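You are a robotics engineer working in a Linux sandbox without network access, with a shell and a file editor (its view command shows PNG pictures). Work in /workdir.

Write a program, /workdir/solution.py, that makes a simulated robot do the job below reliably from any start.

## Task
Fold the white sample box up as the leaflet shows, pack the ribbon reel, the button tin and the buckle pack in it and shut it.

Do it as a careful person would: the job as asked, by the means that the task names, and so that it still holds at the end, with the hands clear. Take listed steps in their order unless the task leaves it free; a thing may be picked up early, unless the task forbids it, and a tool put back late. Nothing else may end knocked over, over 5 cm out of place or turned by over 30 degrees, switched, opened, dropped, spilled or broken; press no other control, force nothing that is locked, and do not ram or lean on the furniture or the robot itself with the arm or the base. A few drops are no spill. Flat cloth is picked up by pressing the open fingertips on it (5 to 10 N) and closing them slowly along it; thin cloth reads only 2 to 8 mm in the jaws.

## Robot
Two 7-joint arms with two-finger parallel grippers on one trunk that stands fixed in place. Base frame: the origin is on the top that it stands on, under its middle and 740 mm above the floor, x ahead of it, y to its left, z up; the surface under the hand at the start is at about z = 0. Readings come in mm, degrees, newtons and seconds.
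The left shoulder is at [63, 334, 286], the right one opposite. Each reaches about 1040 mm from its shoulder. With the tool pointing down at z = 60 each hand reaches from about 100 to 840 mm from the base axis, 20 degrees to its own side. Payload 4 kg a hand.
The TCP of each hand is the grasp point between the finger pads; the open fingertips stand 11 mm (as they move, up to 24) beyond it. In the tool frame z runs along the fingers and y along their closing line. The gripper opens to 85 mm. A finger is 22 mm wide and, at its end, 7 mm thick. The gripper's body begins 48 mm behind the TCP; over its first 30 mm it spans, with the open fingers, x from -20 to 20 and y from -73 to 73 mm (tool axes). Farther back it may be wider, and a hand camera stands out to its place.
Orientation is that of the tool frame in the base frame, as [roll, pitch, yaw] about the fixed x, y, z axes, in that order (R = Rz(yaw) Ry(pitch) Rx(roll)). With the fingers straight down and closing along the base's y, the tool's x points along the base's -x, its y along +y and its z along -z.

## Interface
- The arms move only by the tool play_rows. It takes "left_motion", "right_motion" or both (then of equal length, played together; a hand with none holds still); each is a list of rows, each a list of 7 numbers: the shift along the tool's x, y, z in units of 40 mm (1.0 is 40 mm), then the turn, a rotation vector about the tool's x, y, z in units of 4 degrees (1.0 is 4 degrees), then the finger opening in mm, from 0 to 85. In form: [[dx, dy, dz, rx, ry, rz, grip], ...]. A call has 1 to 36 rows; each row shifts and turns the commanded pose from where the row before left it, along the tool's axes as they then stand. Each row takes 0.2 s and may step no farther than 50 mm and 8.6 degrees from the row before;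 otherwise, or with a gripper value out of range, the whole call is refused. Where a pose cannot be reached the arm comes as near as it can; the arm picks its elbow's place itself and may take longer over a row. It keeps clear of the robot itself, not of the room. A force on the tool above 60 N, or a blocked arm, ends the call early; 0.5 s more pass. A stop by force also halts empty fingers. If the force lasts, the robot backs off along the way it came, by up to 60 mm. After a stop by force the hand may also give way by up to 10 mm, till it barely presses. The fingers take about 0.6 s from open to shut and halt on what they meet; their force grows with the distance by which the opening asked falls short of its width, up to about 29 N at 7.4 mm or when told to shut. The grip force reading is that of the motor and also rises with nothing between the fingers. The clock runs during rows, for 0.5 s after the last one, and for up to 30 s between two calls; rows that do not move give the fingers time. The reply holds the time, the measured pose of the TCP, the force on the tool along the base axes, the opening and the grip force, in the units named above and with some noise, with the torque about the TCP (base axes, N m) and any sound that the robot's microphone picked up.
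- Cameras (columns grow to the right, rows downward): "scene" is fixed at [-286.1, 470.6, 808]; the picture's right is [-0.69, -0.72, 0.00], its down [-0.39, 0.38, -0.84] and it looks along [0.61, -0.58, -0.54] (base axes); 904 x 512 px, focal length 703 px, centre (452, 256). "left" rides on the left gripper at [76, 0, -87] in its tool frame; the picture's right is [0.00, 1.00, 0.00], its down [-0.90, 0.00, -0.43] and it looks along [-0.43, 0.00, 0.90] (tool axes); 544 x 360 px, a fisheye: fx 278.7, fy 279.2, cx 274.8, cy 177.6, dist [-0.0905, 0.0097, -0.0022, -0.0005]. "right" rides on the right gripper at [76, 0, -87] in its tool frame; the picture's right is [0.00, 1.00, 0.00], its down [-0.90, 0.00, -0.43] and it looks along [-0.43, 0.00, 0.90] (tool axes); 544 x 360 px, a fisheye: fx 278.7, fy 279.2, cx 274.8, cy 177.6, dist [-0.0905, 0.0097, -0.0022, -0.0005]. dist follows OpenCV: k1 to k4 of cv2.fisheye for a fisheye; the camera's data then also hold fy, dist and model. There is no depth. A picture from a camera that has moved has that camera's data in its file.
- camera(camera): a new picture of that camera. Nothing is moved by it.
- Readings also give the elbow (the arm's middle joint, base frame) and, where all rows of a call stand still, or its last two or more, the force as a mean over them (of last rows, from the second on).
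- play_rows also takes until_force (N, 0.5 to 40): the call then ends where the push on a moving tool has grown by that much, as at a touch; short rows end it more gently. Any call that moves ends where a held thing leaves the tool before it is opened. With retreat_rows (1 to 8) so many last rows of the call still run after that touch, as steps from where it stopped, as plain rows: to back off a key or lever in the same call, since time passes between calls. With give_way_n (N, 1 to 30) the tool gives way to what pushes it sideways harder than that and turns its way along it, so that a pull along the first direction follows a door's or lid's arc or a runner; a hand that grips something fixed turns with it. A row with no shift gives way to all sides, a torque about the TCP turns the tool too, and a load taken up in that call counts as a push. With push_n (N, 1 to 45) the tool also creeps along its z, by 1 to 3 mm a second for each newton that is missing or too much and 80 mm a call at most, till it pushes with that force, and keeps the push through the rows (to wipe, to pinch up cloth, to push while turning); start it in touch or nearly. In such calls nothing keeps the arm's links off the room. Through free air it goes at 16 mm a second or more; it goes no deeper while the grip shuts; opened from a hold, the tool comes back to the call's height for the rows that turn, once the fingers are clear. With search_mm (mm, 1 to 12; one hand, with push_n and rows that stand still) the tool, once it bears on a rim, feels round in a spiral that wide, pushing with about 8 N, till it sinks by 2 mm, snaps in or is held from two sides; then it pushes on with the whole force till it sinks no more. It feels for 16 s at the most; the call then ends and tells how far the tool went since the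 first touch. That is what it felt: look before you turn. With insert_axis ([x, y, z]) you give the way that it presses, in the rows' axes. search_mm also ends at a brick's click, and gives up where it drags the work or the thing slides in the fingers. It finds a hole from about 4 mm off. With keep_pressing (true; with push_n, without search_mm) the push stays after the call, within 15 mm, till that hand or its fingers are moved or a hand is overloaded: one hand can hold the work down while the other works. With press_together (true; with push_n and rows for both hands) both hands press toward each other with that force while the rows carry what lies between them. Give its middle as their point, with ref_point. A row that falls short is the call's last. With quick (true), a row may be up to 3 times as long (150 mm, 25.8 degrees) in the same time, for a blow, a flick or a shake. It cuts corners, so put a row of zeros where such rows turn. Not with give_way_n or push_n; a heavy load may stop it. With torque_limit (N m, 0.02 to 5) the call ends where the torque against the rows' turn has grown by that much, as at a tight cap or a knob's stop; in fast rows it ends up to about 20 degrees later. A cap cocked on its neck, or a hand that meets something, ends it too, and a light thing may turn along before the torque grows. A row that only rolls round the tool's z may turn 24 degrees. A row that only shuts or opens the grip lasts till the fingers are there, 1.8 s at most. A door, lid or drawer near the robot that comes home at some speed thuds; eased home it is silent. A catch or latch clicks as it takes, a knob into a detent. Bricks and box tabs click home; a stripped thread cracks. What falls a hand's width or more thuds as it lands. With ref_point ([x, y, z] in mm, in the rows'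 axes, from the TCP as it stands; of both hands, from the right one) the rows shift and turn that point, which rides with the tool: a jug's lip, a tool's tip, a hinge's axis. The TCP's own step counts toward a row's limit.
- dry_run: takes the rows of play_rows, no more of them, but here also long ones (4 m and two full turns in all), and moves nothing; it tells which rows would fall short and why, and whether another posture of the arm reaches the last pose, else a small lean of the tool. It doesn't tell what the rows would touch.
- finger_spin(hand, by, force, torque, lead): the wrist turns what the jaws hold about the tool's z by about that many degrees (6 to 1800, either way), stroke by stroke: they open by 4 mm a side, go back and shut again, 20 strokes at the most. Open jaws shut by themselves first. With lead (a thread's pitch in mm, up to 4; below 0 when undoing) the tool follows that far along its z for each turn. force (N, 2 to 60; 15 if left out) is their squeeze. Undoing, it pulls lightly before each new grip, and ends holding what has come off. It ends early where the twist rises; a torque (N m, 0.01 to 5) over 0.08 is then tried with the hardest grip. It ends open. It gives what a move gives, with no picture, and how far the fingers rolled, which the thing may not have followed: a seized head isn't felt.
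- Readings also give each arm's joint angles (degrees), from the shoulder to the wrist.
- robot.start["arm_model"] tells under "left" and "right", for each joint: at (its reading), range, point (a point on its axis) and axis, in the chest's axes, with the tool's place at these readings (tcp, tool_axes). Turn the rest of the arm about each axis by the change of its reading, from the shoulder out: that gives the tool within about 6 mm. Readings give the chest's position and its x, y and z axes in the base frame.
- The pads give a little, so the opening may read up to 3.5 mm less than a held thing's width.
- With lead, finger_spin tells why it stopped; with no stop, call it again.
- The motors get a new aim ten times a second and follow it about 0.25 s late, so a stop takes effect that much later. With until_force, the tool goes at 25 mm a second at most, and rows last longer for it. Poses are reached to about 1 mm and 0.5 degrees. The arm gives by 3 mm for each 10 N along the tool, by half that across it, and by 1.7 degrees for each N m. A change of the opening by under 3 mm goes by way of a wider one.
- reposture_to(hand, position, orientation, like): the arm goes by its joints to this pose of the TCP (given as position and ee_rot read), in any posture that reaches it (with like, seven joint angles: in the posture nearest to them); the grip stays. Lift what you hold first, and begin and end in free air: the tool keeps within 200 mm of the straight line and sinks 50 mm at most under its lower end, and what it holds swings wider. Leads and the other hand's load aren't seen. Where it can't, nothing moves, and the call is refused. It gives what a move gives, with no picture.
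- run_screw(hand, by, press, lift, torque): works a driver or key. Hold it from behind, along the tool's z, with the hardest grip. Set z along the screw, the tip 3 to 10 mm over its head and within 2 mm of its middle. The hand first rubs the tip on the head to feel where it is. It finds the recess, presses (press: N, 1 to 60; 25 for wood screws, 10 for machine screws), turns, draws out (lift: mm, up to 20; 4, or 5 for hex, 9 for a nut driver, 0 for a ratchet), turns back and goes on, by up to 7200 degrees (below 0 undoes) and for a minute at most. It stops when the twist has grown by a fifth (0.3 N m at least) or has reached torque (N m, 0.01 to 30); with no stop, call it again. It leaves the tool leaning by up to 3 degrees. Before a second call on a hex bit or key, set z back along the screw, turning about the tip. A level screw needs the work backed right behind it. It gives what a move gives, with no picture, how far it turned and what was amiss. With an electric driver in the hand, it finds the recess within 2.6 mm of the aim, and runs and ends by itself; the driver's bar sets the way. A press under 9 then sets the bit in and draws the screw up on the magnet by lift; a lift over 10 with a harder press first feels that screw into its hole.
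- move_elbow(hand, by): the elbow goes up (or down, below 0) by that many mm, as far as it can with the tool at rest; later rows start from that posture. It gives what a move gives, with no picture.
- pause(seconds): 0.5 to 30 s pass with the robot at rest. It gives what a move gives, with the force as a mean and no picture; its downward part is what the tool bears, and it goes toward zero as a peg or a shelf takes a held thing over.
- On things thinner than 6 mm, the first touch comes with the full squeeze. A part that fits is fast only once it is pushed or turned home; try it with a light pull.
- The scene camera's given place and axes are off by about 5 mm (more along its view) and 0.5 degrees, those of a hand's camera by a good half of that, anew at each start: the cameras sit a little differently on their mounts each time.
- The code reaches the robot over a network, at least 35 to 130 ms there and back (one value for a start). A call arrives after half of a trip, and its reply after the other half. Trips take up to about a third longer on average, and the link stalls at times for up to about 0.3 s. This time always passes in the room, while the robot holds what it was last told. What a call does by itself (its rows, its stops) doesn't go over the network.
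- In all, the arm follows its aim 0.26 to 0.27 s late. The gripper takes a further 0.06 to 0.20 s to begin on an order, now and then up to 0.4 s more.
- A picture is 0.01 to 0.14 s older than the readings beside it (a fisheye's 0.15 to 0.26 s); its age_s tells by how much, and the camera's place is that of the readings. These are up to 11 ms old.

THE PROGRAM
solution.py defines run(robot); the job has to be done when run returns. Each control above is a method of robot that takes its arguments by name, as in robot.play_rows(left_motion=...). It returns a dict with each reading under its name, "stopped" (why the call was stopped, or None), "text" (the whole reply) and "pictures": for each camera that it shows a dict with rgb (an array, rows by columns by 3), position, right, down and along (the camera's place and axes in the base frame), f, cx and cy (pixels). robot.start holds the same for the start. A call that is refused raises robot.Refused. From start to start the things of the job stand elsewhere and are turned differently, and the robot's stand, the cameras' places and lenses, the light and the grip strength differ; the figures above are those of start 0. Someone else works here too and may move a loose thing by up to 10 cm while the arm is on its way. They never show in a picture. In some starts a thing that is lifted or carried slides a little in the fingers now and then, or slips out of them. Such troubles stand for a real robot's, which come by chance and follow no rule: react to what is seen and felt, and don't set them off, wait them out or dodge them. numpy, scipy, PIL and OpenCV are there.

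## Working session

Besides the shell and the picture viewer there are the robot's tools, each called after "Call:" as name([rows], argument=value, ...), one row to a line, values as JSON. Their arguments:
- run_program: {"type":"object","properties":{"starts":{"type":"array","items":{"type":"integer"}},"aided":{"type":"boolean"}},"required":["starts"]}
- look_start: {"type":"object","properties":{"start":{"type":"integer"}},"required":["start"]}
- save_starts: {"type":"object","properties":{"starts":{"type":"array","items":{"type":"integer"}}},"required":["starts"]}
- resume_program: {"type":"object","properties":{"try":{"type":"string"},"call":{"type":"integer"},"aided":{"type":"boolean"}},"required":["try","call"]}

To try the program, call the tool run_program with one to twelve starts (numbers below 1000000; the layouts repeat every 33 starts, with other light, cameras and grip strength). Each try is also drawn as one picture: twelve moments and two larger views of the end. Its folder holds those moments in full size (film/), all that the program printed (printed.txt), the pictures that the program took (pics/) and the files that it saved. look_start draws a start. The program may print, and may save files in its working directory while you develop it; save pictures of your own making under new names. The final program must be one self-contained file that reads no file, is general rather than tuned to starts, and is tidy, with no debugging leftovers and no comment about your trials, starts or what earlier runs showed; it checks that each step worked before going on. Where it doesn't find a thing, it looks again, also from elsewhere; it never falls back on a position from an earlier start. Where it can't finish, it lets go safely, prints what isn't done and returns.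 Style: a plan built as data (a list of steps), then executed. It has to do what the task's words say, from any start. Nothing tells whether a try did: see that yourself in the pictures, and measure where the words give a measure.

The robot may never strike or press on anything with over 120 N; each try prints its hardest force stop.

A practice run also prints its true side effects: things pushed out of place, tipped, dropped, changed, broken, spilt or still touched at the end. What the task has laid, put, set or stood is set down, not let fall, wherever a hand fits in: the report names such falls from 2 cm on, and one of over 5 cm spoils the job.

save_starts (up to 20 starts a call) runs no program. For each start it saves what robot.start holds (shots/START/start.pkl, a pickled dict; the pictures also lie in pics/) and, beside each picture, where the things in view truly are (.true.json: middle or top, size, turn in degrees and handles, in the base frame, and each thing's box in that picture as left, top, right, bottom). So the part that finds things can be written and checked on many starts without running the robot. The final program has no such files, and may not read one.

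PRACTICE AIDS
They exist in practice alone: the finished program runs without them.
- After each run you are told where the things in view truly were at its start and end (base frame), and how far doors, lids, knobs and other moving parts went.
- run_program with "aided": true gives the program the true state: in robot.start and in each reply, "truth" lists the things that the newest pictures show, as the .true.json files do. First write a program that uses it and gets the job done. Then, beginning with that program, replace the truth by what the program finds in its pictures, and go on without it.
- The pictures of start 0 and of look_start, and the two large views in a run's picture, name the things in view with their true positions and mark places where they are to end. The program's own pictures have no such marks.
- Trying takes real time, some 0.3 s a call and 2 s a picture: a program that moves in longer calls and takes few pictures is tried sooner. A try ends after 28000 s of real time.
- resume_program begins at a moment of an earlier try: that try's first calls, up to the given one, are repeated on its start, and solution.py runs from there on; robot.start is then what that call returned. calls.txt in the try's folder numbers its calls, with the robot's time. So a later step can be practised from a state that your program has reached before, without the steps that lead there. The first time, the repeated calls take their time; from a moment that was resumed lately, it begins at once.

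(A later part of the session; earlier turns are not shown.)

```bash
cd /workdir; ls -la . dev runs; cat dev/a_core.py
```

```text
.:
total 44
drwxr-xr-x  7 agent agent 4096 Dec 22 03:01 .
drwxr-xr-x 22 root  root  4096 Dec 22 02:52 ..
drwxr-xr-x  2 agent agent 4096 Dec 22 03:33 dev
drwxr-xr-x  2 agent agent 4096 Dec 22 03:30 pics
drwxr-xr-x 14 agent agent 4096 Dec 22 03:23 runs
drwxr-xr-x 39 agent agent 4096 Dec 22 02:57 shots
-rw-r--r--  1 agent agent 9607 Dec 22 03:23 solution.py
drwxr-xr-x  3 agent agent 4096 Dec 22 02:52 start0

dev:
total 64
drwxr-xr-x 2 agent agent  4096 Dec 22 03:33 .
drwxr-xr-x 7 agent agent  4096 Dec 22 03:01 ..
-rw-r--r-- 1 agent agent 17129 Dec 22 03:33 a_core.py
-rw-r--r-- 1 agent agent  1894 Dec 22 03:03 arms.pkl
-rw-r--r-- 1 agent agent  1445 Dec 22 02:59 e1.py
-rw-r--r-- 1 agent agent  1108 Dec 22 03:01 e2.py
-rw-r--r-- 1 agent agent  1691 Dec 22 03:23 e3.py
-rw-r--r-- 1 agent agent   544 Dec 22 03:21 e4.py
-rw-r--r-- 1 agent agent  2109 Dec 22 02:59 kin.py
-rw-r--r-- 1 agent agent  2017 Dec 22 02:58 lib0.py
-rw-r--r-- 1 agent agent  3790 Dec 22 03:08 lib1.py
-rw-r--r-- 1 agent agent   862 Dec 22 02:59 vis.py

runs:
total 56
drwxr-xr-x 14 agent agent 4096 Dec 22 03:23 .
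drwxr-xr-x  7 agent agent 4096 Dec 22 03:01 ..
drwxr-xr-x  4 agent agent 4096 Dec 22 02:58 003_start1
drwxr-xr-x  4 agent agent 4096 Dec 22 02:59 004_start1
drwxr-xr-x  4 agent agent 4096 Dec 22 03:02 005_start19
drwxr-xr-x  4 agent agent 4096 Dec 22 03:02 005_start5
drwxr-xr-x  4 agent agent 4096 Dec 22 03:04 006_start33
drwxr-xr-x  4 agent agent 4096 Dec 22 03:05 007_start0
drwxr-xr-x  4 agent agent 4096 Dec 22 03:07 008_start0
drwxr-xr-x  4 agent agent 4096 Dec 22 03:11 009_start0
drwxr-xr-x  4 agent agent 4096 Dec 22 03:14 010_start0
drwxr-xr-x  4 agent agent 4096 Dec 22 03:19 011_start0
drwxr-xr-x  4 agent agent 4096 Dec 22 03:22 012_start13
drwxr-xr-x  4 agent agent 4096 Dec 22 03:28 013_start0
"""Folds the white sample box, packs the three trimmings in it and shuts it.

Lengths are in mm, angles in degrees, forces in N.  The box frame has its origin on the table
under the middle of the box's floor, y toward the lid and z up.
"""
import cv2
import numpy as np
from scipy.optimize import least_squares
from scipy.spatial import cKDTree
from scipy.spatial.distance import cdist
from scipy.spatial.transform import Rotation

X, Y, Z = np.eye(3)
HANDS = ("left", "right")


class Trouble(Exception):
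    """A step did not come out as it should."""


# ---------------------------------------------------------------- geometry

def vec(*values):
    return np.array(values, float)


def unit(v):
    return v / np.linalg.norm(v, axis=-1, keepdims=True)


def sin(a):
    return np.sin(np.radians(a))


def cos(a):
    return np.cos(np.radians(a))


def bearing(v):
    return np.degrees(np.arctan2(v[..., 1], v[..., 0]))


def heading(a):
    return np.stack([cos(a), sin(a), np.zeros_like(a, dtype=float)], -1)


def wrap(a):
    return (a + 180) % 360 - 180


def turn(rotvec):
    return Rotation.from_rotvec(rotvec, degrees=True).as_matrix()


def spin(a):
    return turn(np.multiply.outer(a, Z))


def angle_between(R0, R1):
    return np.degrees(Rotation.from_matrix(R0.T @ R1).magnitude())


def downward(yaw, lean=np.zeros(3)):
    """A tool that points down with its x toward yaw; the wrist then leans by the level vector lean."""
    return turn(np.cross(Z, lean)) @ spin(yaw) @ np.diag([1.0, -1.0, -1.0])


def place(pose, points):
    """Points of a frame that lies on the table at pose = (x, y, yaw), in the base frame."""
    return points @ spin(pose[2]).T + vec(pose[0], pose[1], 0)


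def unplace(pose, points):
    return (points - vec(pose[0], pose[1], 0)) @ spin(pose[2])


def segment_distance(points, a, b):
    d = points - a
    t = np.clip(d @ (b - a) / ((b - a) @ (b - a)), 0, 1)
    return np.linalg.norm(d - t[..., None] * (b - a), axis=-1)


def along(a, b, step):
    return np.linspace(a, b, max(2, int(np.ceil(np.linalg.norm(np.subtract(b, a)) / step)) + 1))


def inside(polygon, points):
    """Whether the points lie in a convex polygon."""
    edges = np.roll(polygon, -1, 0) - polygon
    d = points[..., None, :2] - polygon
    side = edges[:, 0] * d[..., 1] - edges[:, 1] * d[..., 0]
    return (side >= 0).all(-1) | (side <= 0).all(-1)


# ---------------------------------------------------------------- the box

CARD = 3.0
HALF_W, HALF_D, WALL = 96.5, 86.6, 51.0
EAR_Y, LID_HALF_W, LID_Y, FLAP_Y = 83.2, 92.1, 137.6, 300.5
TOP_Y, INNER_Y, INNER_END = -137.6, -144.4, -191.0


def both_sides(*right_half):
    return [*right_half, *[(-x, y) for x, y in right_half[::-1]]]


def blank_panels():
    """name: (parent, point of the crease, direction from the crease into the panel, outline), as cut."""
    panels = {
        "floor": (None, None, None, both_sides((HALF_W, -HALF_D), (HALF_W, HALF_D))),
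        "front": ("floor", -HALF_D * Y, -Y, both_sides((HALF_W, TOP_Y), (HALF_W, -HALF_D))),
        "top": ("front", TOP_Y * Y, -Y, both_sides((92.5, INNER_Y), (92.5, TOP_Y))),
        "inner": ("top", INNER_Y * Y, -Y, both_sides((90, INNER_END), (92.5, INNER_Y))),
        "back": ("floor", HALF_D * Y, Y, both_sides((95, HALF_D), (95, LID_Y))),
        "lid": ("back", LID_Y * Y, Y, both_sides((LID_HALF_W, LID_Y), (LID_HALF_W, FLAP_Y))),
        "flap": ("lid", FLAP_Y * Y, Y, both_sides((86, FLAP_Y), (78, 343))),
    }
    for s, hand in ((-1, "left"), (1, "right")):
        def mirrored(*points, ys=1):
            return [(s * x, ys * y) for x, y in points]
        panels[hand + " side"] = ("floor", s * HALF_W * X, s * X,
                                  mirrored((HALF_W, -EAR_Y), (148, -EAR_Y), (148, EAR_Y), (HALF_W, EAR_Y)))
        panels[hand + " wing"] = ("lid", s * LID_HALF_W * X, s * X,
                                  mirrored((LID_HALF_W, 143), (104, 146), (118, 156), (128, 170), (132, 185),
                                           (132, 277), (LID_HALF_W, 293)))
        for ys, end in ((-1, "front"), (1, "back")):
            panels[f"{hand} {end} ear"] = (hand + " side", ys * EAR_Y * Y, ys * Y,
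                                           mirrored((98.5, EAR_Y), (146, EAR_Y), (146, 122), (136, 141),
                                                    (98.5, 141), ys=ys))
    return {name: (*p[:3], np.array(p[3], float)) for name, p in panels.items()}


PANELS = blank_panels()


def panel_frames(angles):
    """For each panel, (R, t) that takes its flat points to the box frame with the creases at these angles."""
    frames = {"floor": (np.eye(3), np.zeros(3))}
    for name, (parent, point, outward, _) in PANELS.items():
        if parent:
            R0, t0 = frames[parent]
            R = turn(np.cross(outward, Z) * angles.get(name, 0))
            pivot = point + CARD / 2 * Z
            frames[name] = (R0 @ R, R0 @ (pivot - R @ pivot) + t0)
    return frames


def panel_samples(outline, step=12):
    rim = np.vstack([along(a, b, step) for a, b in zip(outline, np.roll(outline, -1, 0))])
    lo, hi = outline.min(0), outline.max(0)
    grid = np.mgrid[lo[0]:hi[0]:step, lo[1]:hi[1]:step].reshape(2, -1).T
    flat = np.vstack([rim, grid[inside(outline, grid)]])
    return np.c_[flat, np.full(len(flat), CARD / 2)]


SAMPLES = {name: panel_samples(panel[3]) for name, panel in PANELS.items()}


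def card_points(angles):
    """Points all over the card, in the box frame."""
    return np.vstack([SAMPLES[name] @ R.T + t for name, (R, t) in panel_frames(angles).items()])


# ---------------------------------------------------------------- the robot's shape and reach

UPPER_ARM, FOREARM, WRIST_TO_TCP = 420.8, 314.3, 309.5
SHOULDER = {"left": vec(60, 330, 285.7), "right": vec(60, -330, 285.7)}
POLE = [(vec(0, 0, 0), vec(0, 0, 40), 52), (vec(-80, 0, 105), vec(52, 0, 105), 34),
        (vec(0, 0, 110), vec(-250, 0, 1060), 22)]
FEET = [(s * vec(1, 1, 0), s + 10 * Z, 50) for s in SHOULDER.values()]
FINGER_BALLS = 4


def other(hand):
    return HANDS[1 - HANDS.index(hand)]


def tip_length(gap):
    """How far the fingertips stand beyond the TCP."""
    return np.interp(gap, (0, 20, 40, 60, 85), (24, 24.2, 22.8, 18.8, 11.2))


def hand_balls(gap):
    """Balls (x, y, z, radius) that cover a hand, in the tool frame; the fingers' come first."""
    tip, y = tip_length(gap), gap / 2
    pairs = [(0, y + 3, tip - 10, 11), (0, y + 5, tip - 28, 12), (0, y + 12, tip - 48, 17),
             (0, 28 + 0.7 * y, tip - 68, 19), (0, 44 + 0.25 * y, -64 - 0.25 * y, 20), (0, 18, -74, 26),
             (56, 28, -152, 25)]
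    singles = [(0, 0, -112, 41), (-42, 0, -102, 22), (80, 0, -100, 23), (52, 0, -112, 14),
               (0, 0, -150, 39), (0, 0, -190, 39), (0, 0, -230, 39), (0, 0, -268, 42), (0, 0, -WRIST_TO_TCP, 50)]
    return np.array([(x, s * y, z, r) for x, y, z, r in pairs for s in (1, -1)] + singles)


def hand_centres(P, R, gap):
    """Centres (n, balls, 3) of a hand's balls at n poses."""
    gaps = np.broadcast_to(gap, len(P))
    kinds, index = np.unique(gaps, return_inverse=True)
    local = np.array([hand_balls(g)[:, :3] for g in kinds])[index]
    return P[:, None] + local @ R.transpose(0, 2, 1)


HAND_RADII = hand_balls(0)[:, 3]
FOREARM_AT, UPPER_AT = vec(0.17, 0.34, 0.5, 0.67, 0.84, 1.0), vec(0.15, 0.3, 0.45, 0.6, 0.75, 0.88)
ARM_RADII = np.r_[HAND_RADII, 44, 44, 46, 48, 50, 58, np.full(6, 52)]


def arm_centres(hand, centres, elbow):
    """Adds the balls of the forearm and the upper arm to those of a hand."""
    wrist, shoulder = centres[:, -1], SHOULDER[hand]
    return np.concatenate([centres, wrist[:, None] + FOREARM_AT[:, None] * (elbow - wrist)[:, None],
                           shoulder + UPPER_AT[:, None] * (elbow - shoulder)[:, None]], 1)


def posture(hand, P, R):
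    """The elbow-up posture at n poses: the room left to the joints' ends (as mm), the elbow, the last joint."""
    axis = R[:, :, 2]
    reach = P - WRIST_TO_TCP * axis - SHOULDER[hand]
    d = np.linalg.norm(reach, axis=1)
    toward = reach / d[:, None]
    hinge = unit(np.cross(Z, toward))
    first = np.clip((UPPER_ARM ** 2 - FOREARM ** 2 + d ** 2) / (2 * d), 0, UPPER_ARM)
    upper = first[:, None] * toward + np.sqrt(UPPER_ARM ** 2 - first ** 2)[:, None] * np.cross(toward, hinge)
    forearm = unit(reach - upper)
    bend = np.degrees(np.arccos(np.clip((forearm * axis).sum(1), -1, 1)))
    wrist_hinge = np.cross(forearm, axis)
    wrist_hinge = unit(wrist_hinge * np.sign((wrist_hinge * hinge).sum(1))[:, None] + 0.1 * hinge)
    roll = np.degrees(np.arctan2((wrist_hinge * R[:, :, 0]).sum(1), -(wrist_hinge * R[:, :, 1]).sum(1)))
    room = np.min([722 - d, d - 246, 3 * (115 - bend), 1.5 * (170 - abs(roll)), 2 * (170 - abs(bearing(reach))),
                   np.hypot(reach[:, 0], reach[:, 1]) - 120], 0)
    return room, SHOULDER[hand] + upper, roll


def to_chart(hand, P, R):
    """Poses as (bearing, radius and height of the wrist, lean out and across, roll): straight lines
    in these terms keep the tool pointing down and never wind the wrist past its end."""
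    wrist = P - WRIST_TO_TCP * R[:, :, 2] - SHOULDER[hand] * vec(1, 1, 0)
    azimuth = bearing(wrist)
    local = spin(-azimuth) @ R
    up = -local[:, :, 2]
    lean = np.degrees(np.arccos(np.clip(up[:, 2], -1, 1)))[:, None] * heading(bearing(up))
    roll = bearing((turn(-np.cross(Z, lean)) @ local)[:, :, 0])
    return np.c_[azimuth, np.hypot(wrist[:, 0], wrist[:, 1]), wrist[:, 2], lean[:, :2], roll]


def from_chart(hand, C):
    R = spin(C[:, 0]) @ downward(C[:, 5], np.c_[C[:, 3:5], np.zeros(len(C))])
    wrist = SHOULDER[hand] * vec(1, 1, 0) + C[:, 1:2] * heading(C[:, 0]) + C[:, 2:3] * Z
    return wrist + WRIST_TO_TCP * R[:, :, 2], R


CHART_SCALE = vec(8, 1, 1, 5.5, 5.5, 3)


class Room:
    """What the arms must keep clear of, besides each other and the box."""

    def __init__(self):
        self.leaflet = None
        self.clutter = []

    def distance(self, points):
        """From points to the robot's fixed parts and to the things that stand on the table."""
        d = [segment_distance(points, a, b) - r for a, b, r in POLE + FEET + self.clutter]
        if self.leaflet is not None:
            q = unplace(self.leaflet, points)
            beyond = np.maximum(abs(q[..., 0]) - LEAFLET_W / 2, 0)
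            q[..., 0] = 0
            d += [np.hypot(beyond, segment_distance(q, np.zeros(3), end)) - 4 for end in (LEAFLET_TOP, LEAFLET_HEEL)]
        return np.min(d, 0)

    def clearance(self, centres):
        """Of whole arms (n, balls, 3); the upper arm, which begins at a foot, is left out at its root."""
        keep = np.r_[:len(ARM_RADII) - len(UPPER_AT), -3, -2, -1]
        return (self.distance(centres[:, keep]) - ARM_RADII[keep]).min(1)


LEAFLET_W = 420
LEAFLET_TOP, LEAFLET_HEEL = vec(0, 135, 265), vec(0, 193, 0)


def ball_gap(a, radii_a, b, radii_b):
    """Least gap of each of n sets of balls a (n, k, 3) to all the balls b (..., m, 3)."""
    b = b.reshape(-1, 3)
    d = cdist(a.reshape(-1, 3), b) - np.resize(radii_b, len(b))
    return (d.min(1).reshape(a.shape[:2]) - radii_a).min(1)


# ---------------------------------------------------------------- moving the arms

class Arms:
    """The robot's controls, in terms of poses in the base frame."""

    def __init__(self, robot):
        self.robot = robot
        self.reply = robot.start
        self.gap = {hand: 85.0 for hand in HANDS}
        self.random = np.random.default_rng(0)

    def pose(self, hand):
        return (vec(*self.reply[hand + "_position"]),
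                Rotation.from_euler("xyz", self.reply[hand + "_ee_rot"], degrees=True).as_matrix())

    def force(self, hand):
        return vec(*self.reply[hand + "_contact_force"])

    def centres(self, hand):
        p, R = self.pose(hand)
        return arm_centres(hand, hand_centres(p[None], R[None], self.gap[hand]), vec(*self.reply[hand + "_elbow"])[None])

    def rows(self, hand, poses, step, twist):
        p, R = self.pose(hand)
        rows = []
        for p1, R1, *gap in poses:
            self.gap[hand] = float(gap[0]) if gap else self.gap[hand]
            rotvec = Rotation.from_matrix(R.T @ R1).as_rotvec(degrees=True)
            n = int(np.ceil(max(np.linalg.norm(p1 - p) / step, np.linalg.norm(rotvec) / twist, 1)))
            for _ in range(n):
                rows.append([*(R.T @ (p1 - p) / n / 40).tolist(), *(rotvec / n / 4).tolist(), self.gap[hand]])
                R = R @ turn(rotvec / n)
            p = p1
        return rows

    def play(self, hand, poses, step=48, twist=8.4, push=None, **options):
        """Moves through poses (p, R) or (p, R, gap); push is a force (base frame) to keep up meanwhile.
        Returns whether a stop ended the move."""
        if push is not None:
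            options.update(push_n=float(np.linalg.norm(push)), insert_axis=unit(push @ self.pose(hand)[1]).tolist())
        rows = self.rows(hand, poses, step, twist)
        for i in range(0, len(rows), 36):
            self.reply = self.robot.play_rows(**{hand + "_motion": rows[i:i + 36]}, **options)
            if self.reply["stopped"]:
                return True
        return False

    def reach(self, hand, p, R, within=0.8):
        """Goes straight to a pose and takes out the error that a long move leaves."""
        for _ in range(3):
            if np.linalg.norm(self.pose(hand)[0] - p) < within and angle_between(self.pose(hand)[1], R) < 1:
                return
            self.play(hand, [(p, R)])
        if np.linalg.norm(self.pose(hand)[0] - p) > within + 3:
            raise Trouble(f"the {hand} hand does not reach its pose")

    def shift(self, hand, by, **options):
        p, R = self.pose(hand)
        return self.play(hand, [(p + by, R)], **options)

    def touch(self, hand, by, force=2.5):
        return self.shift(hand, by, step=5, until_force=force)

    def stay(self, hand, rows, **options):
        return self.play(hand, [self.pose(hand)] * rows, **options)

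    def set_gap(self, hand, gap):
        if gap != self.gap[hand]:
            self.gap[hand] = float(gap)
            self.reply = self.robot.play_rows(**{hand + "_motion": [[0, 0, 0, 0, 0, 0, float(gap)]]})

    def pause(self, seconds):
        self.reply = self.robot.pause(seconds=seconds)

    def picture(self, camera):
        return self.robot.camera(camera=camera)["pictures"][camera]

    def route(self, hand, p, R, gap, room, card, margin=22):
        """Poses that lead the hand to (p, R), clear of the room, the card and the other arm; or None."""
        others, tree = self.centres(other(hand)), cKDTree(card)
        widest = max(gap, self.gap[hand])

        def clearance(C):
            P, Rs = from_chart(hand, C)
            joints, elbow, _ = posture(hand, P, Rs)
            hands = [hand_centres(P, Rs, g) for g in {gap, widest}]
            arm = arm_centres(hand, hands[0], elbow)
            return np.min([joints + margin, room.clearance(arm), ball_gap(arm, ARM_RADII, others, ARM_RADII) - 5]
                          + [(np.minimum(tree.query(h)[0], h[..., 2]) - HAND_RADII).min(1) for h in hands], 0)

        here = self.pose(hand)
        ends = to_chart(hand, np.array([here[0], p]), np.array([here[1], R]))
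        at_ends = np.minimum(clearance(ends), margin) - 3

        def free(a, b):
            C = along(a * CHART_SCALE, b * CHART_SCALE, 16)
            need = (at_ends + 0.15 * cdist(C, ends * CHART_SCALE)).min(1)
            return (clearance(C / CHART_SCALE) >= np.minimum(need, margin)).all()

        def length(path):
            return np.linalg.norm(np.diff(path, axis=0) * CHART_SCALE, axis=1).sum()

        def candidates():
            yield ends
            for rise in (40, 90, 160, 250, 330):
                raised = ends.copy()
                raised[:, 2] = np.maximum(ends[:, 2], ends[:, 2].min() + rise)
                yield np.array([ends[0], *raised, ends[1]])
            paths = []
            for _ in range(600):
                raised = ends + self.random.normal(size=(2, 6)) * vec(4, 30, 0, 4, 4, 0)
                raised[:, 2] += self.random.uniform(0, 300, 2)
                via = raised.mean(0) + self.random.normal(size=6) * vec(20, 130, 60, 8, 8, 30)
                paths.append(np.array([ends[0], raised[0], via, raised[1], ends[1]]))
            yield from sorted(paths, key=length)

        for path in candidates():
            if all(free(a, b) for a, b in zip(path, path[1:])):
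                return self.thin_out(hand, path)
        return None

    @staticmethod
    def thin_out(hand, path):
        """Poses along a path of the chart, each as far from the last as one row goes."""
        poses = []
        for a, b in zip(path, path[1:]):
            P, R = from_chart(hand, along(a * CHART_SCALE, b * CHART_SCALE, 4) / CHART_SCALE)
            last = 0
            for i in range(1, len(P)):
                if i == len(P) - 1 or np.linalg.norm(P[i + 1] - P[last]) > 47 or angle_between(R[last], R[i + 1]) > 8.2:
                    poses.append((P[i], R[i]))
                    last = i
        return poses
```

View /workdir/start0/pics/000_scene.png

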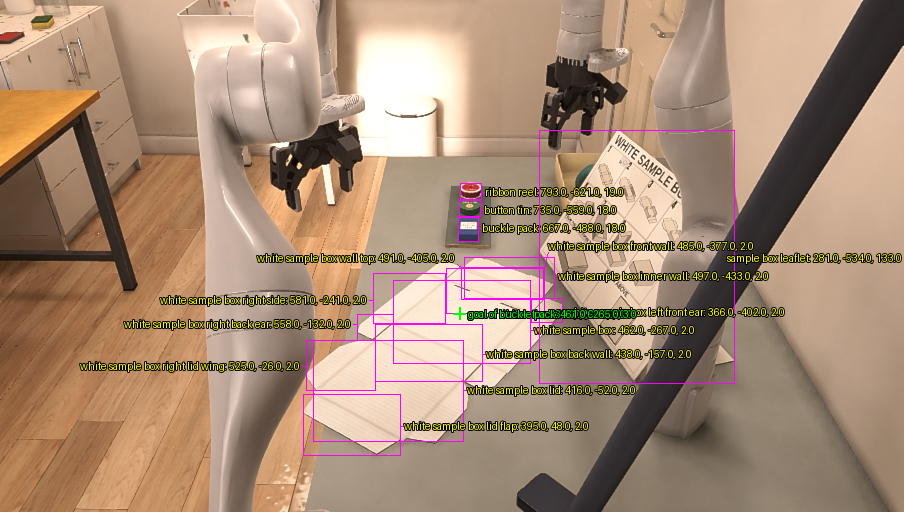

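```bash
cd /workdir; cat dev/lib0.py dev/lib1.py dev/e3.py dev/vis.py; cat shots/0/pics/000_scene.true.json | head -c 6000; ls runs/013_start0 runs/013_start0/pics; tail -30 runs/013_start0/printed.txt
```

```text
import numpy as np, cv2, json, pickle, time
from scipy.spatial.transform import Rotation as Rot

def rpy(a): return Rot.from_euler('xyz', a, degrees=True).as_matrix()
def unit(v):
    v=np.asarray(v,float); return v/np.linalg.norm(v)
def rot(axis,deg): return Rot.from_rotvec(unit(axis)*np.radians(deg)).as_matrix()
CAM_P=np.array([76.,0,-87]); CAM_R=np.array([[0,1,0],[-0.9025,0,-0.4307],[-0.4307,0,0.9025]]).T

class Bot:
    def __init__(s,robot):
        s.r=robot; s.last=robot.start; s.grip={h:float(min(85,robot.start[h+'_finger_gap'])) for h in ('left','right')}
        s.n=0
    def pose(s,h): return np.array(s.last[h+'_position'],float), rpy(s.last[h+'_ee_rot'])
    def rows(s,p,R,p1,R1,g,step=40,ang=7,n=None):
        rv=Rot.from_matrix(R.T@R1).as_rotvec()
        if n is None: n=max(1,int(np.ceil(max(np.linalg.norm(p1-p)/step,np.degrees(np.linalg.norm(rv))/ang))))
        out=[];Rc=R
        for i in range(n):
            out.append([*(Rc.T@(p1-p)/n/40),*(np.degrees(rv)/n/4),g])
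            Rc=Rc@Rot.from_rotvec(rv/n).as_matrix()
        return [[float(x) for x in r] for r in out]
    def play(s,h,rows,**k):
        for i in range(0,len(rows),36):
            s.last=s.r.play_rows(**{h+'_motion':rows[i:i+36]},**k); s.n+=1
            if s.last['stopped']: print('STOP',s.last['stopped']); break
        return s.last
    def go(s,h,p1,R1=None,g=None,step=40,ang=7,**k):
        p,R=s.pose(h)
        if R1 is None: R1=R
        if g is not None: s.grip[h]=g
        r=s.play(h,s.rows(p,R,np.array(p1,float),R1,s.grip[h],step,ang),**k)
        p2,R2=s.pose(h)
        print(h,'go',np.round(p1,1),'err',np.round(p2-p1,1),round(float(np.degrees(Rot.from_matrix(R2.T@R1).magnitude())),1),'F',r[h+'_contact_force'],'gap',r[h+'_finger_gap'])
        return r
    def look(s,h,eye,at,up):
        a=unit(np.array(at,float)-eye); r=unit(np.cross(a,up)); d=np.cross(a,r)
        Rc=np.array([r,d,a]).T; R=Rc@CAM_R.T
        u,_,vt=np.linalg.svd(R); R=u@vt
        return np.array(eye,float)-R@CAM_P,R
Z=np.array([0,0,1.])
def tool(xdir,lean=None,deg=0):
    """tool pointing down with its x along xdir; then the hand leans by deg toward lean"""
    x=unit(xdir); R=np.array([x,np.cross(-Z,x),-Z]).T
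    return R if lean is None or deg==0 else rot(np.cross(Z,lean),deg)@R
class Dev(Bot):
    def __init__(s,robot):
        super().__init__(robot); st=robot.start if 'arm_model' in robot.start else pickle.load(open('/workdir/dev/arms.pkl','rb')); s.arm={h:Arm(st,h) for h in ('left','right')}
        s.T={}; s.note(robot.start)
    def note(s,r):
        for t in r.get('truth') or []: s.T[t['name'].replace('white sample box','').strip() or 'box']=t
    def state(s,cams=('scene',)):
        seen={}
        for c in cams:
            r=s.r.camera(camera=c); s.note(r)
            for t in r.get('truth') or []: seen[t['name'].replace('white sample box','').strip() or 'box']=t
        b=s.T['box']; print('  STATE',b['centre'],b['yaw'],b['tilt'],{n:t['now'] for n,t in seen.items() if 'now' in t and abs(t['now'])>0.5})
    def frame(s):
        b=s.T['box']; a=np.radians(b['yaw']); s.o=np.array([*b['centre'][:2],0.]); s.ex=np.array([np.cos(a),np.sin(a),0]); s.ey=np.cross(Z,s.ex)
    def B(s,x,y,z=0): return s.o+x*s.ex+y*s.ey+z*Z
    def inB(s,p): d=np.array(p)-s.o; return np.round([d@s.ex,d@s.ey,d[2]],1)
    def rep(s,h,p,R,g=None):
        if g is not None and g!=s.grip[h]:
            s.grip[h]=g; s.play(h,[[0,0,0,0,0,0,g]])
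        S=s.arm[h].solve(np.array(p,float),R)
        if not S: print('NO IK',h,p); return False
        q=min(S,key=lambda q:abs(q[2])+abs(q[4])+0.3*abs(q[6]))
        try:
            s.last=s.r.reposture_to(hand=h,position=list(map(float,p)),orientation=Rot.from_matrix(R).as_euler('xyz',degrees=True).tolist(),like=q.tolist())
            print(h,'rep',s.last[h+'_joint angles'],np.round(s.pose(h)[0]-p,1),s.last['clock'],s.last['stopped']); return True
        except s.r.Refused as e: print('refused',e)
    def path(s,h,poses,g=None,step=40,ang=7,**k):
        p,R=s.pose(h); rows=[]
        if g is not None: s.grip[h]=g
        for p1,R1 in poses:
            rows+=s.rows(p,R,p1,R1,s.grip[h],step,ang); p,R=p1,R1
        r=s.play(h,rows,**k); p2,R2=s.pose(h)
        print(h,'path',s.inB(p2),'err',np.round(p2-p,1),round(float(np.degrees(Rot.from_matrix(R2.T@R).magnitude())),1),'F',r[h+'_contact_force'],'t',r['clock'])
        return r
    def ang(s):
        s.note(s.last); b=s.T['box']
        print('     ',b['centre'],b['yaw'],b['tilt'],{t['name'][17:]:t['now'] for t in s.last['truth'] if 'now' in t and abs(t['now'])>0.5})
    def hold(s,h,pt,R,n=15,g=0):
        c=np.array([0,0,24.]); p=pt-R@c
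        s.rep(h,p+60*Z,R,g=g); s.go(h,p+8*Z); s.go(h,p-10*Z,until_force=3)
        s.play(h,[[0,0,0,0,0,0,g]]*4,push_n=n,keep_pressing=True,insert_axis=(R.T@-Z).tolist()); print('hold',s.last[h+'_contact_force'])
    def fine(s,h,p,R,g=None):
        s.play(h,s.rows(*s.pose(h),p,R,s.grip[h] if g is None else g)); s.grip[h]=s.grip[h] if g is None else g
        for i in range(2):
            if np.linalg.norm(s.pose(h)[0]-p)>0.7: s.play(h,s.rows(*s.pose(h),p,R,s.grip[h]))
    def now(s,n):
        for t in s.last['truth']:
            if t['name'].endswith(n) and 'now' in t: return t['now']
    def play(s,h,rows,**k):
        for i in range(0,len(rows),36):
            s.last=s.r.play_rows(**{h+'_motion':rows[i:i+36]},**k); s.n+=1
            if s.last['stopped']:
                if 'as was asked' not in s.last['stopped']: print('STOP',s.last['stopped'])
                break
        return s.last
    def seq(s,h,poses,g=None,**k):
        p,R=s.pose(h); rows=[]
        if g is not None: s.grip[h]=g
        for p1,R1 in poses:
            rows+=s.rows(p,R,p1,R1,s.grip[h],45,8); p,R=p1,R1
        return s.play(h,rows,**k)
def run(robot):
    b=Dev(robot); b.frame(); ex,ey=b.ex,b.ey
    h='right'
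    b.hold('left',b.B(-30,10,3),tool(unit(0.5*ey-ex),unit(0.5*ey-ex),22),n=20); b.ang(); b.frame()
    R=tool(ex,ex,1); c=np.array([-11,0,24.])
    P=lambda x,z,R=R:b.B(x,0,z)-R@c
    b.rep(h,P(165,60),R,g=0)
    b.fine(h,P(156,6),R); b.seq(h,[(P(156,-5),R)],until_force=2)
    z0=b.inB(b.pose(h)[0]+R@c)[2]
    b.seq(h,[(P(x,z0),R) for x in np.arange(155,140,-1.)],until_force=4)
    x0,_,z1=b.inB(b.pose(h)[0]+R@c)
    ax=(R.T@-ex).tolist()
    b.seq(h,[(P(x0-0.5*i,z1),R) for i in (1,2,2,2)]+[(P(x0-1-51.5+51.5*np.cos(t),z1+51.5*np.sin(t)),R) for t in np.radians(np.arange(3,43,3))],push_n=14,insert_axis=ax)
    print('lift',z0,z1,x0,b.inB(b.pose(h)[0]+R@c),b.last['right_contact_force'],b.now('right side'))
    b.seq(h,[(P(160,35),R)]); print('free',b.now('right side'))
    b.seq(h,[(P(160,5),R)])
    R=tool(ex,ex,15)
    def at(a,r=42,off=1.5):
        t=np.radians(a); return (P(96.5+r*np.cos(t)+off*np.sin(t),1.5+r*np.sin(t)-off*np.cos(t),R),R)
    b.seq(h,[(P(160,8,R),R)])
    a0=12
    for a1,wait in [(95,0),(95,2),(95,5),(95,10),(95,20),(95,30),(95,30),(135,0),(135,5),(135,20),(170,0)]:
        b.seq(h,[at(a) for a in np.linspace(a0,a1,int((a1-a0)/10)+2)])
        s1=b.now('right side'); f=np.array(b.last['right_contact_force'])
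        if wait: b.last=robot.pause(seconds=wait)
        f2=np.array(b.last['right_contact_force']); s3=b.now('right side')
        a0=max(10,a1-70)
        b.seq(h,[at(a) for a in np.linspace(a1,a0,6)]); s2=b.now('right side')
        print(a1,wait,'reached',s1,s3,np.round([f@ex,f[2],f2@ex,f2[2]],1),'rest',s2,b.now('right back ear'),b.last['truth'][0]['centre'])
import numpy as np, cv2, json
def load(path):
    c=json.load(open(path+'.json')); c['rgb']=cv2.imread(path+'.png')[...,::-1]
    for k in ('position','right','down','along'): c[k]=np.array(c[k])
    return c
def project(c,X):
    d=np.asarray(X,float)-c['position']; x,y,z=d@c['right'],d@c['down'],d@c['along']
    if 'dist' in c:
        r=np.hypot(x,y)+1e-9; t=np.arctan2(r,z); k=c['dist']; t2=t*t
        s=t*(1+t2*(k[0]+t2*(k[1]+t2*(k[2]+t2*k[3]))))/r
        return np.stack([c['cx']+c['f']*x*s,c['cy']+c['fy']*y*s],-1)
    return np.stack([c['cx']+c['f']*x/z,c['cy']+c['f']*y/z],-1)
def plane(c,o,ex,ey,xr,yr,res):
    xs=np.arange(xr[0],xr[1],res); ys=np.arange(yr[1],yr[0],-res)
    X=o+xs[None,:,None]*ex+ys[:,None,None]*ey
    uv=project(c,X).astype(np.float32)
    return cv2.remap(np.ascontiguousarray(c['rgb']),uv[...,0],uv[...,1],cv2.INTER_CUBIC)
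{"time_s": 0.0, "things": [{"name": "white sample box", "centre": [462.0, -267.0, 2.0], "size": [193.0, 173.0, 3.0], "yaw": 12.0, "tilt": 0, "foot_top_z": [0.0, 3.0], "box": [393, 280, 530, 363]}, {"name": "ribbon reel", "centre": [793.0, -621.0, 19.0], "size": [52.0, 52.0, 19.0], "yaw": 44.0, "tilt": 0, "foot_top_z": [9.0, 28.0], "box": [460, 183, 481, 199]}, {"name": "white sample box inside", "top": [461.0, -265.0, 3.0], "size": [166.0, 136.0], "yaw": 12.0}, {"name": "button tin", "centre": [735.0, -559.0, 18.0], "size": [50.0, 50.0, 18.0], "yaw": 44.0, "tilt": 0, "foot_top_z": [9.0, 27.0], "box": [459, 200, 480, 216]}, {"name": "buckle pack", "centre": [667.0, -488.0, 18.0], "size": [42.0, 75.0, 18.0], "yaw": 44.0, "tilt": 0, "foot_top_z": [9.0, 27.0], "box": [458, 217, 478, 241]}, {"name": "sample box leaflet", "centre": [281.0, -534.0, 133.0], "size": [420.0, 193.0, 265.0], "yaw": 152.0, "tilt": 0, "foot_top_z": [0.0, 265.0], "box": [539, 130, 734, 383]}, {"name": "white sample box right lid wing", "centre": [525.0, -26.0, 2.0], "handles": [[537.0, -11.0, 2.0]], "moves": "turns", "axis": [0.21, -0.98, 0.0], "pivot": [506.0, -33.0, 2.0], "now": 0.0, "shut_open": [90.0, 0.0], "box": [306, 340, 375, 390]}, {"name": "white sample box inner wall", "centre": [497.0, -433.0, 2.0], "handles": [[500.0, -449.0, 2.0]], "moves": "turns", "axis": [-0.98, -0.21, 0.0], "pivot": [492.0, -408.0, 2.0], "now": -0.0, "shut_open": [90.0, 0.0], "box": [464, 257, 554, 298]}, {"name": "white sample box right back ear", "centre": [558.0, -132.0, 2.0], "handles": [[549.0, -112.0, 2.0]], "moves": "turns", "axis": [0.98, 0.21, 0.0], "pivot": [564.0, -160.0, 2.0], "now": 0.0, "shut_open": [90.0, 0.0], "box": [357, 314, 393, 340]}, {"name": "white sample box left front ear", "centre": [366.0, -402.0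, 2.0], "handles": [[380.0, -422.0, 2.0]], "moves": "turns", "axis": [-0.98, -0.21, 0.0], "pivot": [359.0, -374.0, 2.0], "now": -0.0, "shut_open": [90.0, 0.0], "box": [531, 298, 562, 322]}, {"name": "white sample box wall top", "centre": [491.0, -405.0, 2.0], "moves": "turns", "axis": [-0.98, -0.21, 0.0], "pivot": [490.0, -401.0, 2.0], "now": -0.0, "shut_open": [90.0, 0.0], "box": [461, 267, 543, 299]}, {"name": "white sample box lid", "centre": [416.0, -52.0, 2.0], "moves": "turns", "axis": [0.98, 0.21, 0.0], "pivot": [433.0, -132.0, 2.0], "now": -0.0, "shut_open": [90.0, 0.0], "box": [313, 340, 463, 441]}, {"name": "white sample box front wall", "centre": [485.0, -377.0, 2.0], "moves": "turns", "axis": [-0.98, -0.21, 0.0], "pivot": [480.0, -352.0, 2.0], "now": -0.0, "shut_open": [90.0, 0.0], "box": [446, 268, 544, 313]}, {"name": "white sample box back wall", "centre": [438.0, -157.0, 2.0], "moves": "turns", "axis": [0.98, 0.21, 0.0], "pivot": [444.0, -182.0, 2.0], "now": -0.0, "shut_open": [90.0, 0.0], "box": [375, 324, 482, 381]}, {"name": "white sample box lid flap", "centre": [395.0, 48.0, 2.0], "handles": [[392.0, 61.0, 2.0]], "moves": "turns", "axis": [0.98, 0.21, 0.0], "pivot": [399.0, 27.0, 2.0], "now": 0.0, "shut_open": [90.0, 0.0], "box": [303, 394, 400, 455]}, {"name": "white sample box right side", "centre": [581.0, -241.0, 2.0], "moves": "turns", "axis": [0.21, -0.98, 0.0], "pivot": [556.0, -247.0, 2.0], "now": 0.0, "shut_open": [90.0, 0.0], "box": [373, 273, 445, 323]}]}runs/013_start0:
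calls.txt
film
film.png
pics
printed.txt
solution.py

runs/013_start0/pics:
000_left.json
000_left.png
000_right.json
000_right.png
000_scene.json
000_scene.png
left rep [66.4, 54.5, 0.8, 65.6, 22.6, 48.0, 115.0] [ 0.  -0.  -0.1] 4.8 None
left go [ 421.9 -261.2   33.3] err [0.  0.1 1.1] 0.1 F [-0.2, -0.2, 0.9] gap 0.2
left go [ 421.9 -261.2   15.3] err [ 0.3 -0.  14. ] 0.1 F [-0.1, 0.7, 0.6] gap 0.2
hold [-3.1, 5.6, 19.0]
      [462.0, -268.0, 2.0] 12.0 0 {}
right rep [9.6, 49.5, -0.2, 72.4, 0.4, 59.0, 2.0] [-0.2 -0.4  0.4] 18.0 None
lift 0.3 0.2 152.2 [127.8  -1.5  36.5] [10.3, 1.3, 3.1] 45.0
free 17.5
95 0 reached 85.0 85.0 [4.  0.7 4.  0.7] rest 41.8 0.1 [458.0, -272.0, 2.0]
95 2 reached 86.6 86.8 [3.1 0.8 4.  0.1] rest 47.0 0.1 [458.0, -272.0, 2.0]
95 5 reached 85.4 85.4 [2.4 0.1 4.3 1.4] rest 48.1 0.1 [459.0, -272.0, 2.0]
95 10 reached 86.6 86.6 [2.2 0.8 3.4 1.7] rest 49.4 0.1 [459.0, -272.0, 2.0]
95 20 reached 86.4 86.6 [2.8 0.7 2.7 1. ] rest 49.5 0.1 [459.0, -272.0, 2.0]
95 30 reached 87.6 87.6 [ 2.8 -2.9  3.  -0.5] rest 49.9 0.1 [459.0, -272.0, 2.0]
95 30 reached 88.9 89.1 [ 4.2  0.2  2.1 -0.1] rest 51.4 0.1 [459.0, -273.0, 2.0]
135 0 reached 126.2 126.2 [2.8 3.1 2.8 3.1] rest 64.0 0.1 [459.0, -273.0, 2.0]
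135 5 reached 128.7 129.0 [3.1 2.7 2.4 2.4] rest 75.4 0.1 [459.0, -273.0, 2.0]
135 20 reached 128.1 128.1 [3.2 1.3 1.9 0.7] rest 75.4 0.1 [459.0, -273.0, 2.0]
170 0 reached 144.7 144.7 [ 2.7 24.6  2.7 24.6] rest 108.0 -18.2 [459.0, -273.0, 2.0]
```

```bash
cd /workdir; ls -la pics runs/003_start1/pics runs/004_start1/pics; cat runs/013_start0/calls.txt | head -20
```

```text
pics:
total 19764
drwxr-xr-x 2 agent agent    4096 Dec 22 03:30 .
drwxr-xr-x 7 agent agent    4096 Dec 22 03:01 ..
-rw-r--r-- 1 agent agent 1576317 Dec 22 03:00 blank.png
-rw-r--r-- 1 agent agent 1672870 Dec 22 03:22 grip.png
-rw-r--r-- 1 agent agent 1286457 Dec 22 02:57 leaf1.png
-rw-r--r-- 1 agent agent 1241383 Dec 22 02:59 leaf2.png
-rw-r--r-- 1 agent agent 2227326 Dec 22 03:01 maps.png
-rw-r--r-- 1 agent agent 1363842 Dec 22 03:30 pole.png
-rw-r--r-- 1 agent agent 2711568 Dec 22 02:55 sheet0.png
-rw-r--r-- 1 agent agent 2645371 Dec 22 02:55 sheet1.png
-rw-r--r-- 1 agent agent 2728220 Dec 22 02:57 sheet2.png
-rw-r--r-- 1 agent agent 2756507 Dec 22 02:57 sheet3.png

runs/003_start1/pics:
total 2152
drwxr-xr-x 2 agent agent   4096 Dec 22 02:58 .
drwxr-xr-x 4 agent agent   4096 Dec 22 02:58 ..
-rw-r--r-- 1 agent agent    271 Jan  1  1970 000_left.json
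-rw-r--r-- 1 agent agent 256962 Jan  1  1970 000_left.png
-rw-r--r-- 1 agent agent    272 Jan  1  1970 000_right.json
-rw-r--r-- 1 agent agent 254276 Jan  1  1970 000_right.png
-rw-r--r-- 1 agent agent    197 Jan  1  1970 000_scene.json
-rw-r--r-- 1 agent agent 610802 Jan  1  1970 000_scene.png
-rw-r--r-- 1 agent agent    272 Jan  1  1970 005_left.json
-rw-r--r-- 1 agent agent 254119 Jan  1  1970 005_left.png
-rw-r--r-- 1 agent agent    272 Jan  1  1970 008_left.json
-rw-r--r-- 1 agent agent 255755 Jan  1  1970 008_left.png
-rw-r--r-- 1 agent agent    272 Jan  1  1970 011_left.json
-rw-r--r-- 1 agent agent 258930 Jan  1  1970 011_left.png
-rw-r--r-- 1 agent agent    272 Jan  1  1970 015_left.json
-rw-r--r-- 1 agent agent 257715 Jan  1  1970 015_left.png

runs/004_start1/pics:
total 2800
drwxr-xr-x 2 agent agent   4096 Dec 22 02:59 .
drwxr-xr-x 4 agent agent   4096 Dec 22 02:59 ..
-rw-r--r-- 1 agent agent    271 Jan  1  1970 000_left.json
-rw-r--r-- 1 agent agent 256962 Jan  1  1970 000_left.png
-rw-r--r-- 1 agent agent    272 Jan  1  1970 000_right.json
-rw-r--r-- 1 agent agent 254276 Jan  1  1970 000_right.png
-rw-r--r-- 1 agent agent    197 Jan  1  1970 000_scene.json
-rw-r--r-- 1 agent agent 610802 Jan  1  1970 000_scene.png
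-rw-r--r-- 1 agent agent    278 Jan  1  1970 004_right.json
-rw-r--r-- 1 agent agent 240610 Jan  1  1970 004_right.png
-rw-r--r-- 1 agent agent    278 Jan  1  1970 006_right.json
-rw-r--r-- 1 agent agent 244741 Jan  1  1970 006_right.png
-rw-r--r-- 1 agent agent    276 Jan  1  1970 008_right.json
-rw-r--r-- 1 agent agent 242884 Jan  1  1970 008_right.png
-rw-r--r-- 1 agent agent    277 Jan  1  1970 011_right.json
-rw-r--r-- 1 agent agent 241312 Jan  1  1970 011_right.png
-rw-r--r-- 1 agent agent    275 Jan  1  1970 014_right.json
-rw-r--r-- 1 agent agent 241905 Jan  1  1970 014_right.png
-rw-r--r-- 1 agent agent    275 Jan  1  1970 016_right.json
-rw-r--r-- 1 agent agent 231427 Jan  1  1970 016_right.png
-rw-r--r-- 1 agent agent    273 Jan  1  1970 018_right.json
-rw-r--r-- 1 agent agent 230995 Jan  1  1970 018_right.png
1 1.4 s play_rows
2 4.8 s reposture_to
3 5.8 s play_rows
4 6.9 s play_rows
5 8.3 s play_rows
6 10.0 s play_rows
7 18.0 s reposture_to
8 19.0 s play_rows
9 19.8 s play_rows
10 20.8 s play_rows
11 22.0 s play_rows
12 23.9 s play_rows
13 28.1 s play_rows
14 29.0 s play_rows
15 29.8 s play_rows
16 30.9 s play_rows
17 33.5 s play_rows
18 35.3 s play_rows
19 37.7 s play_rows
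20 40.3 s pause
```

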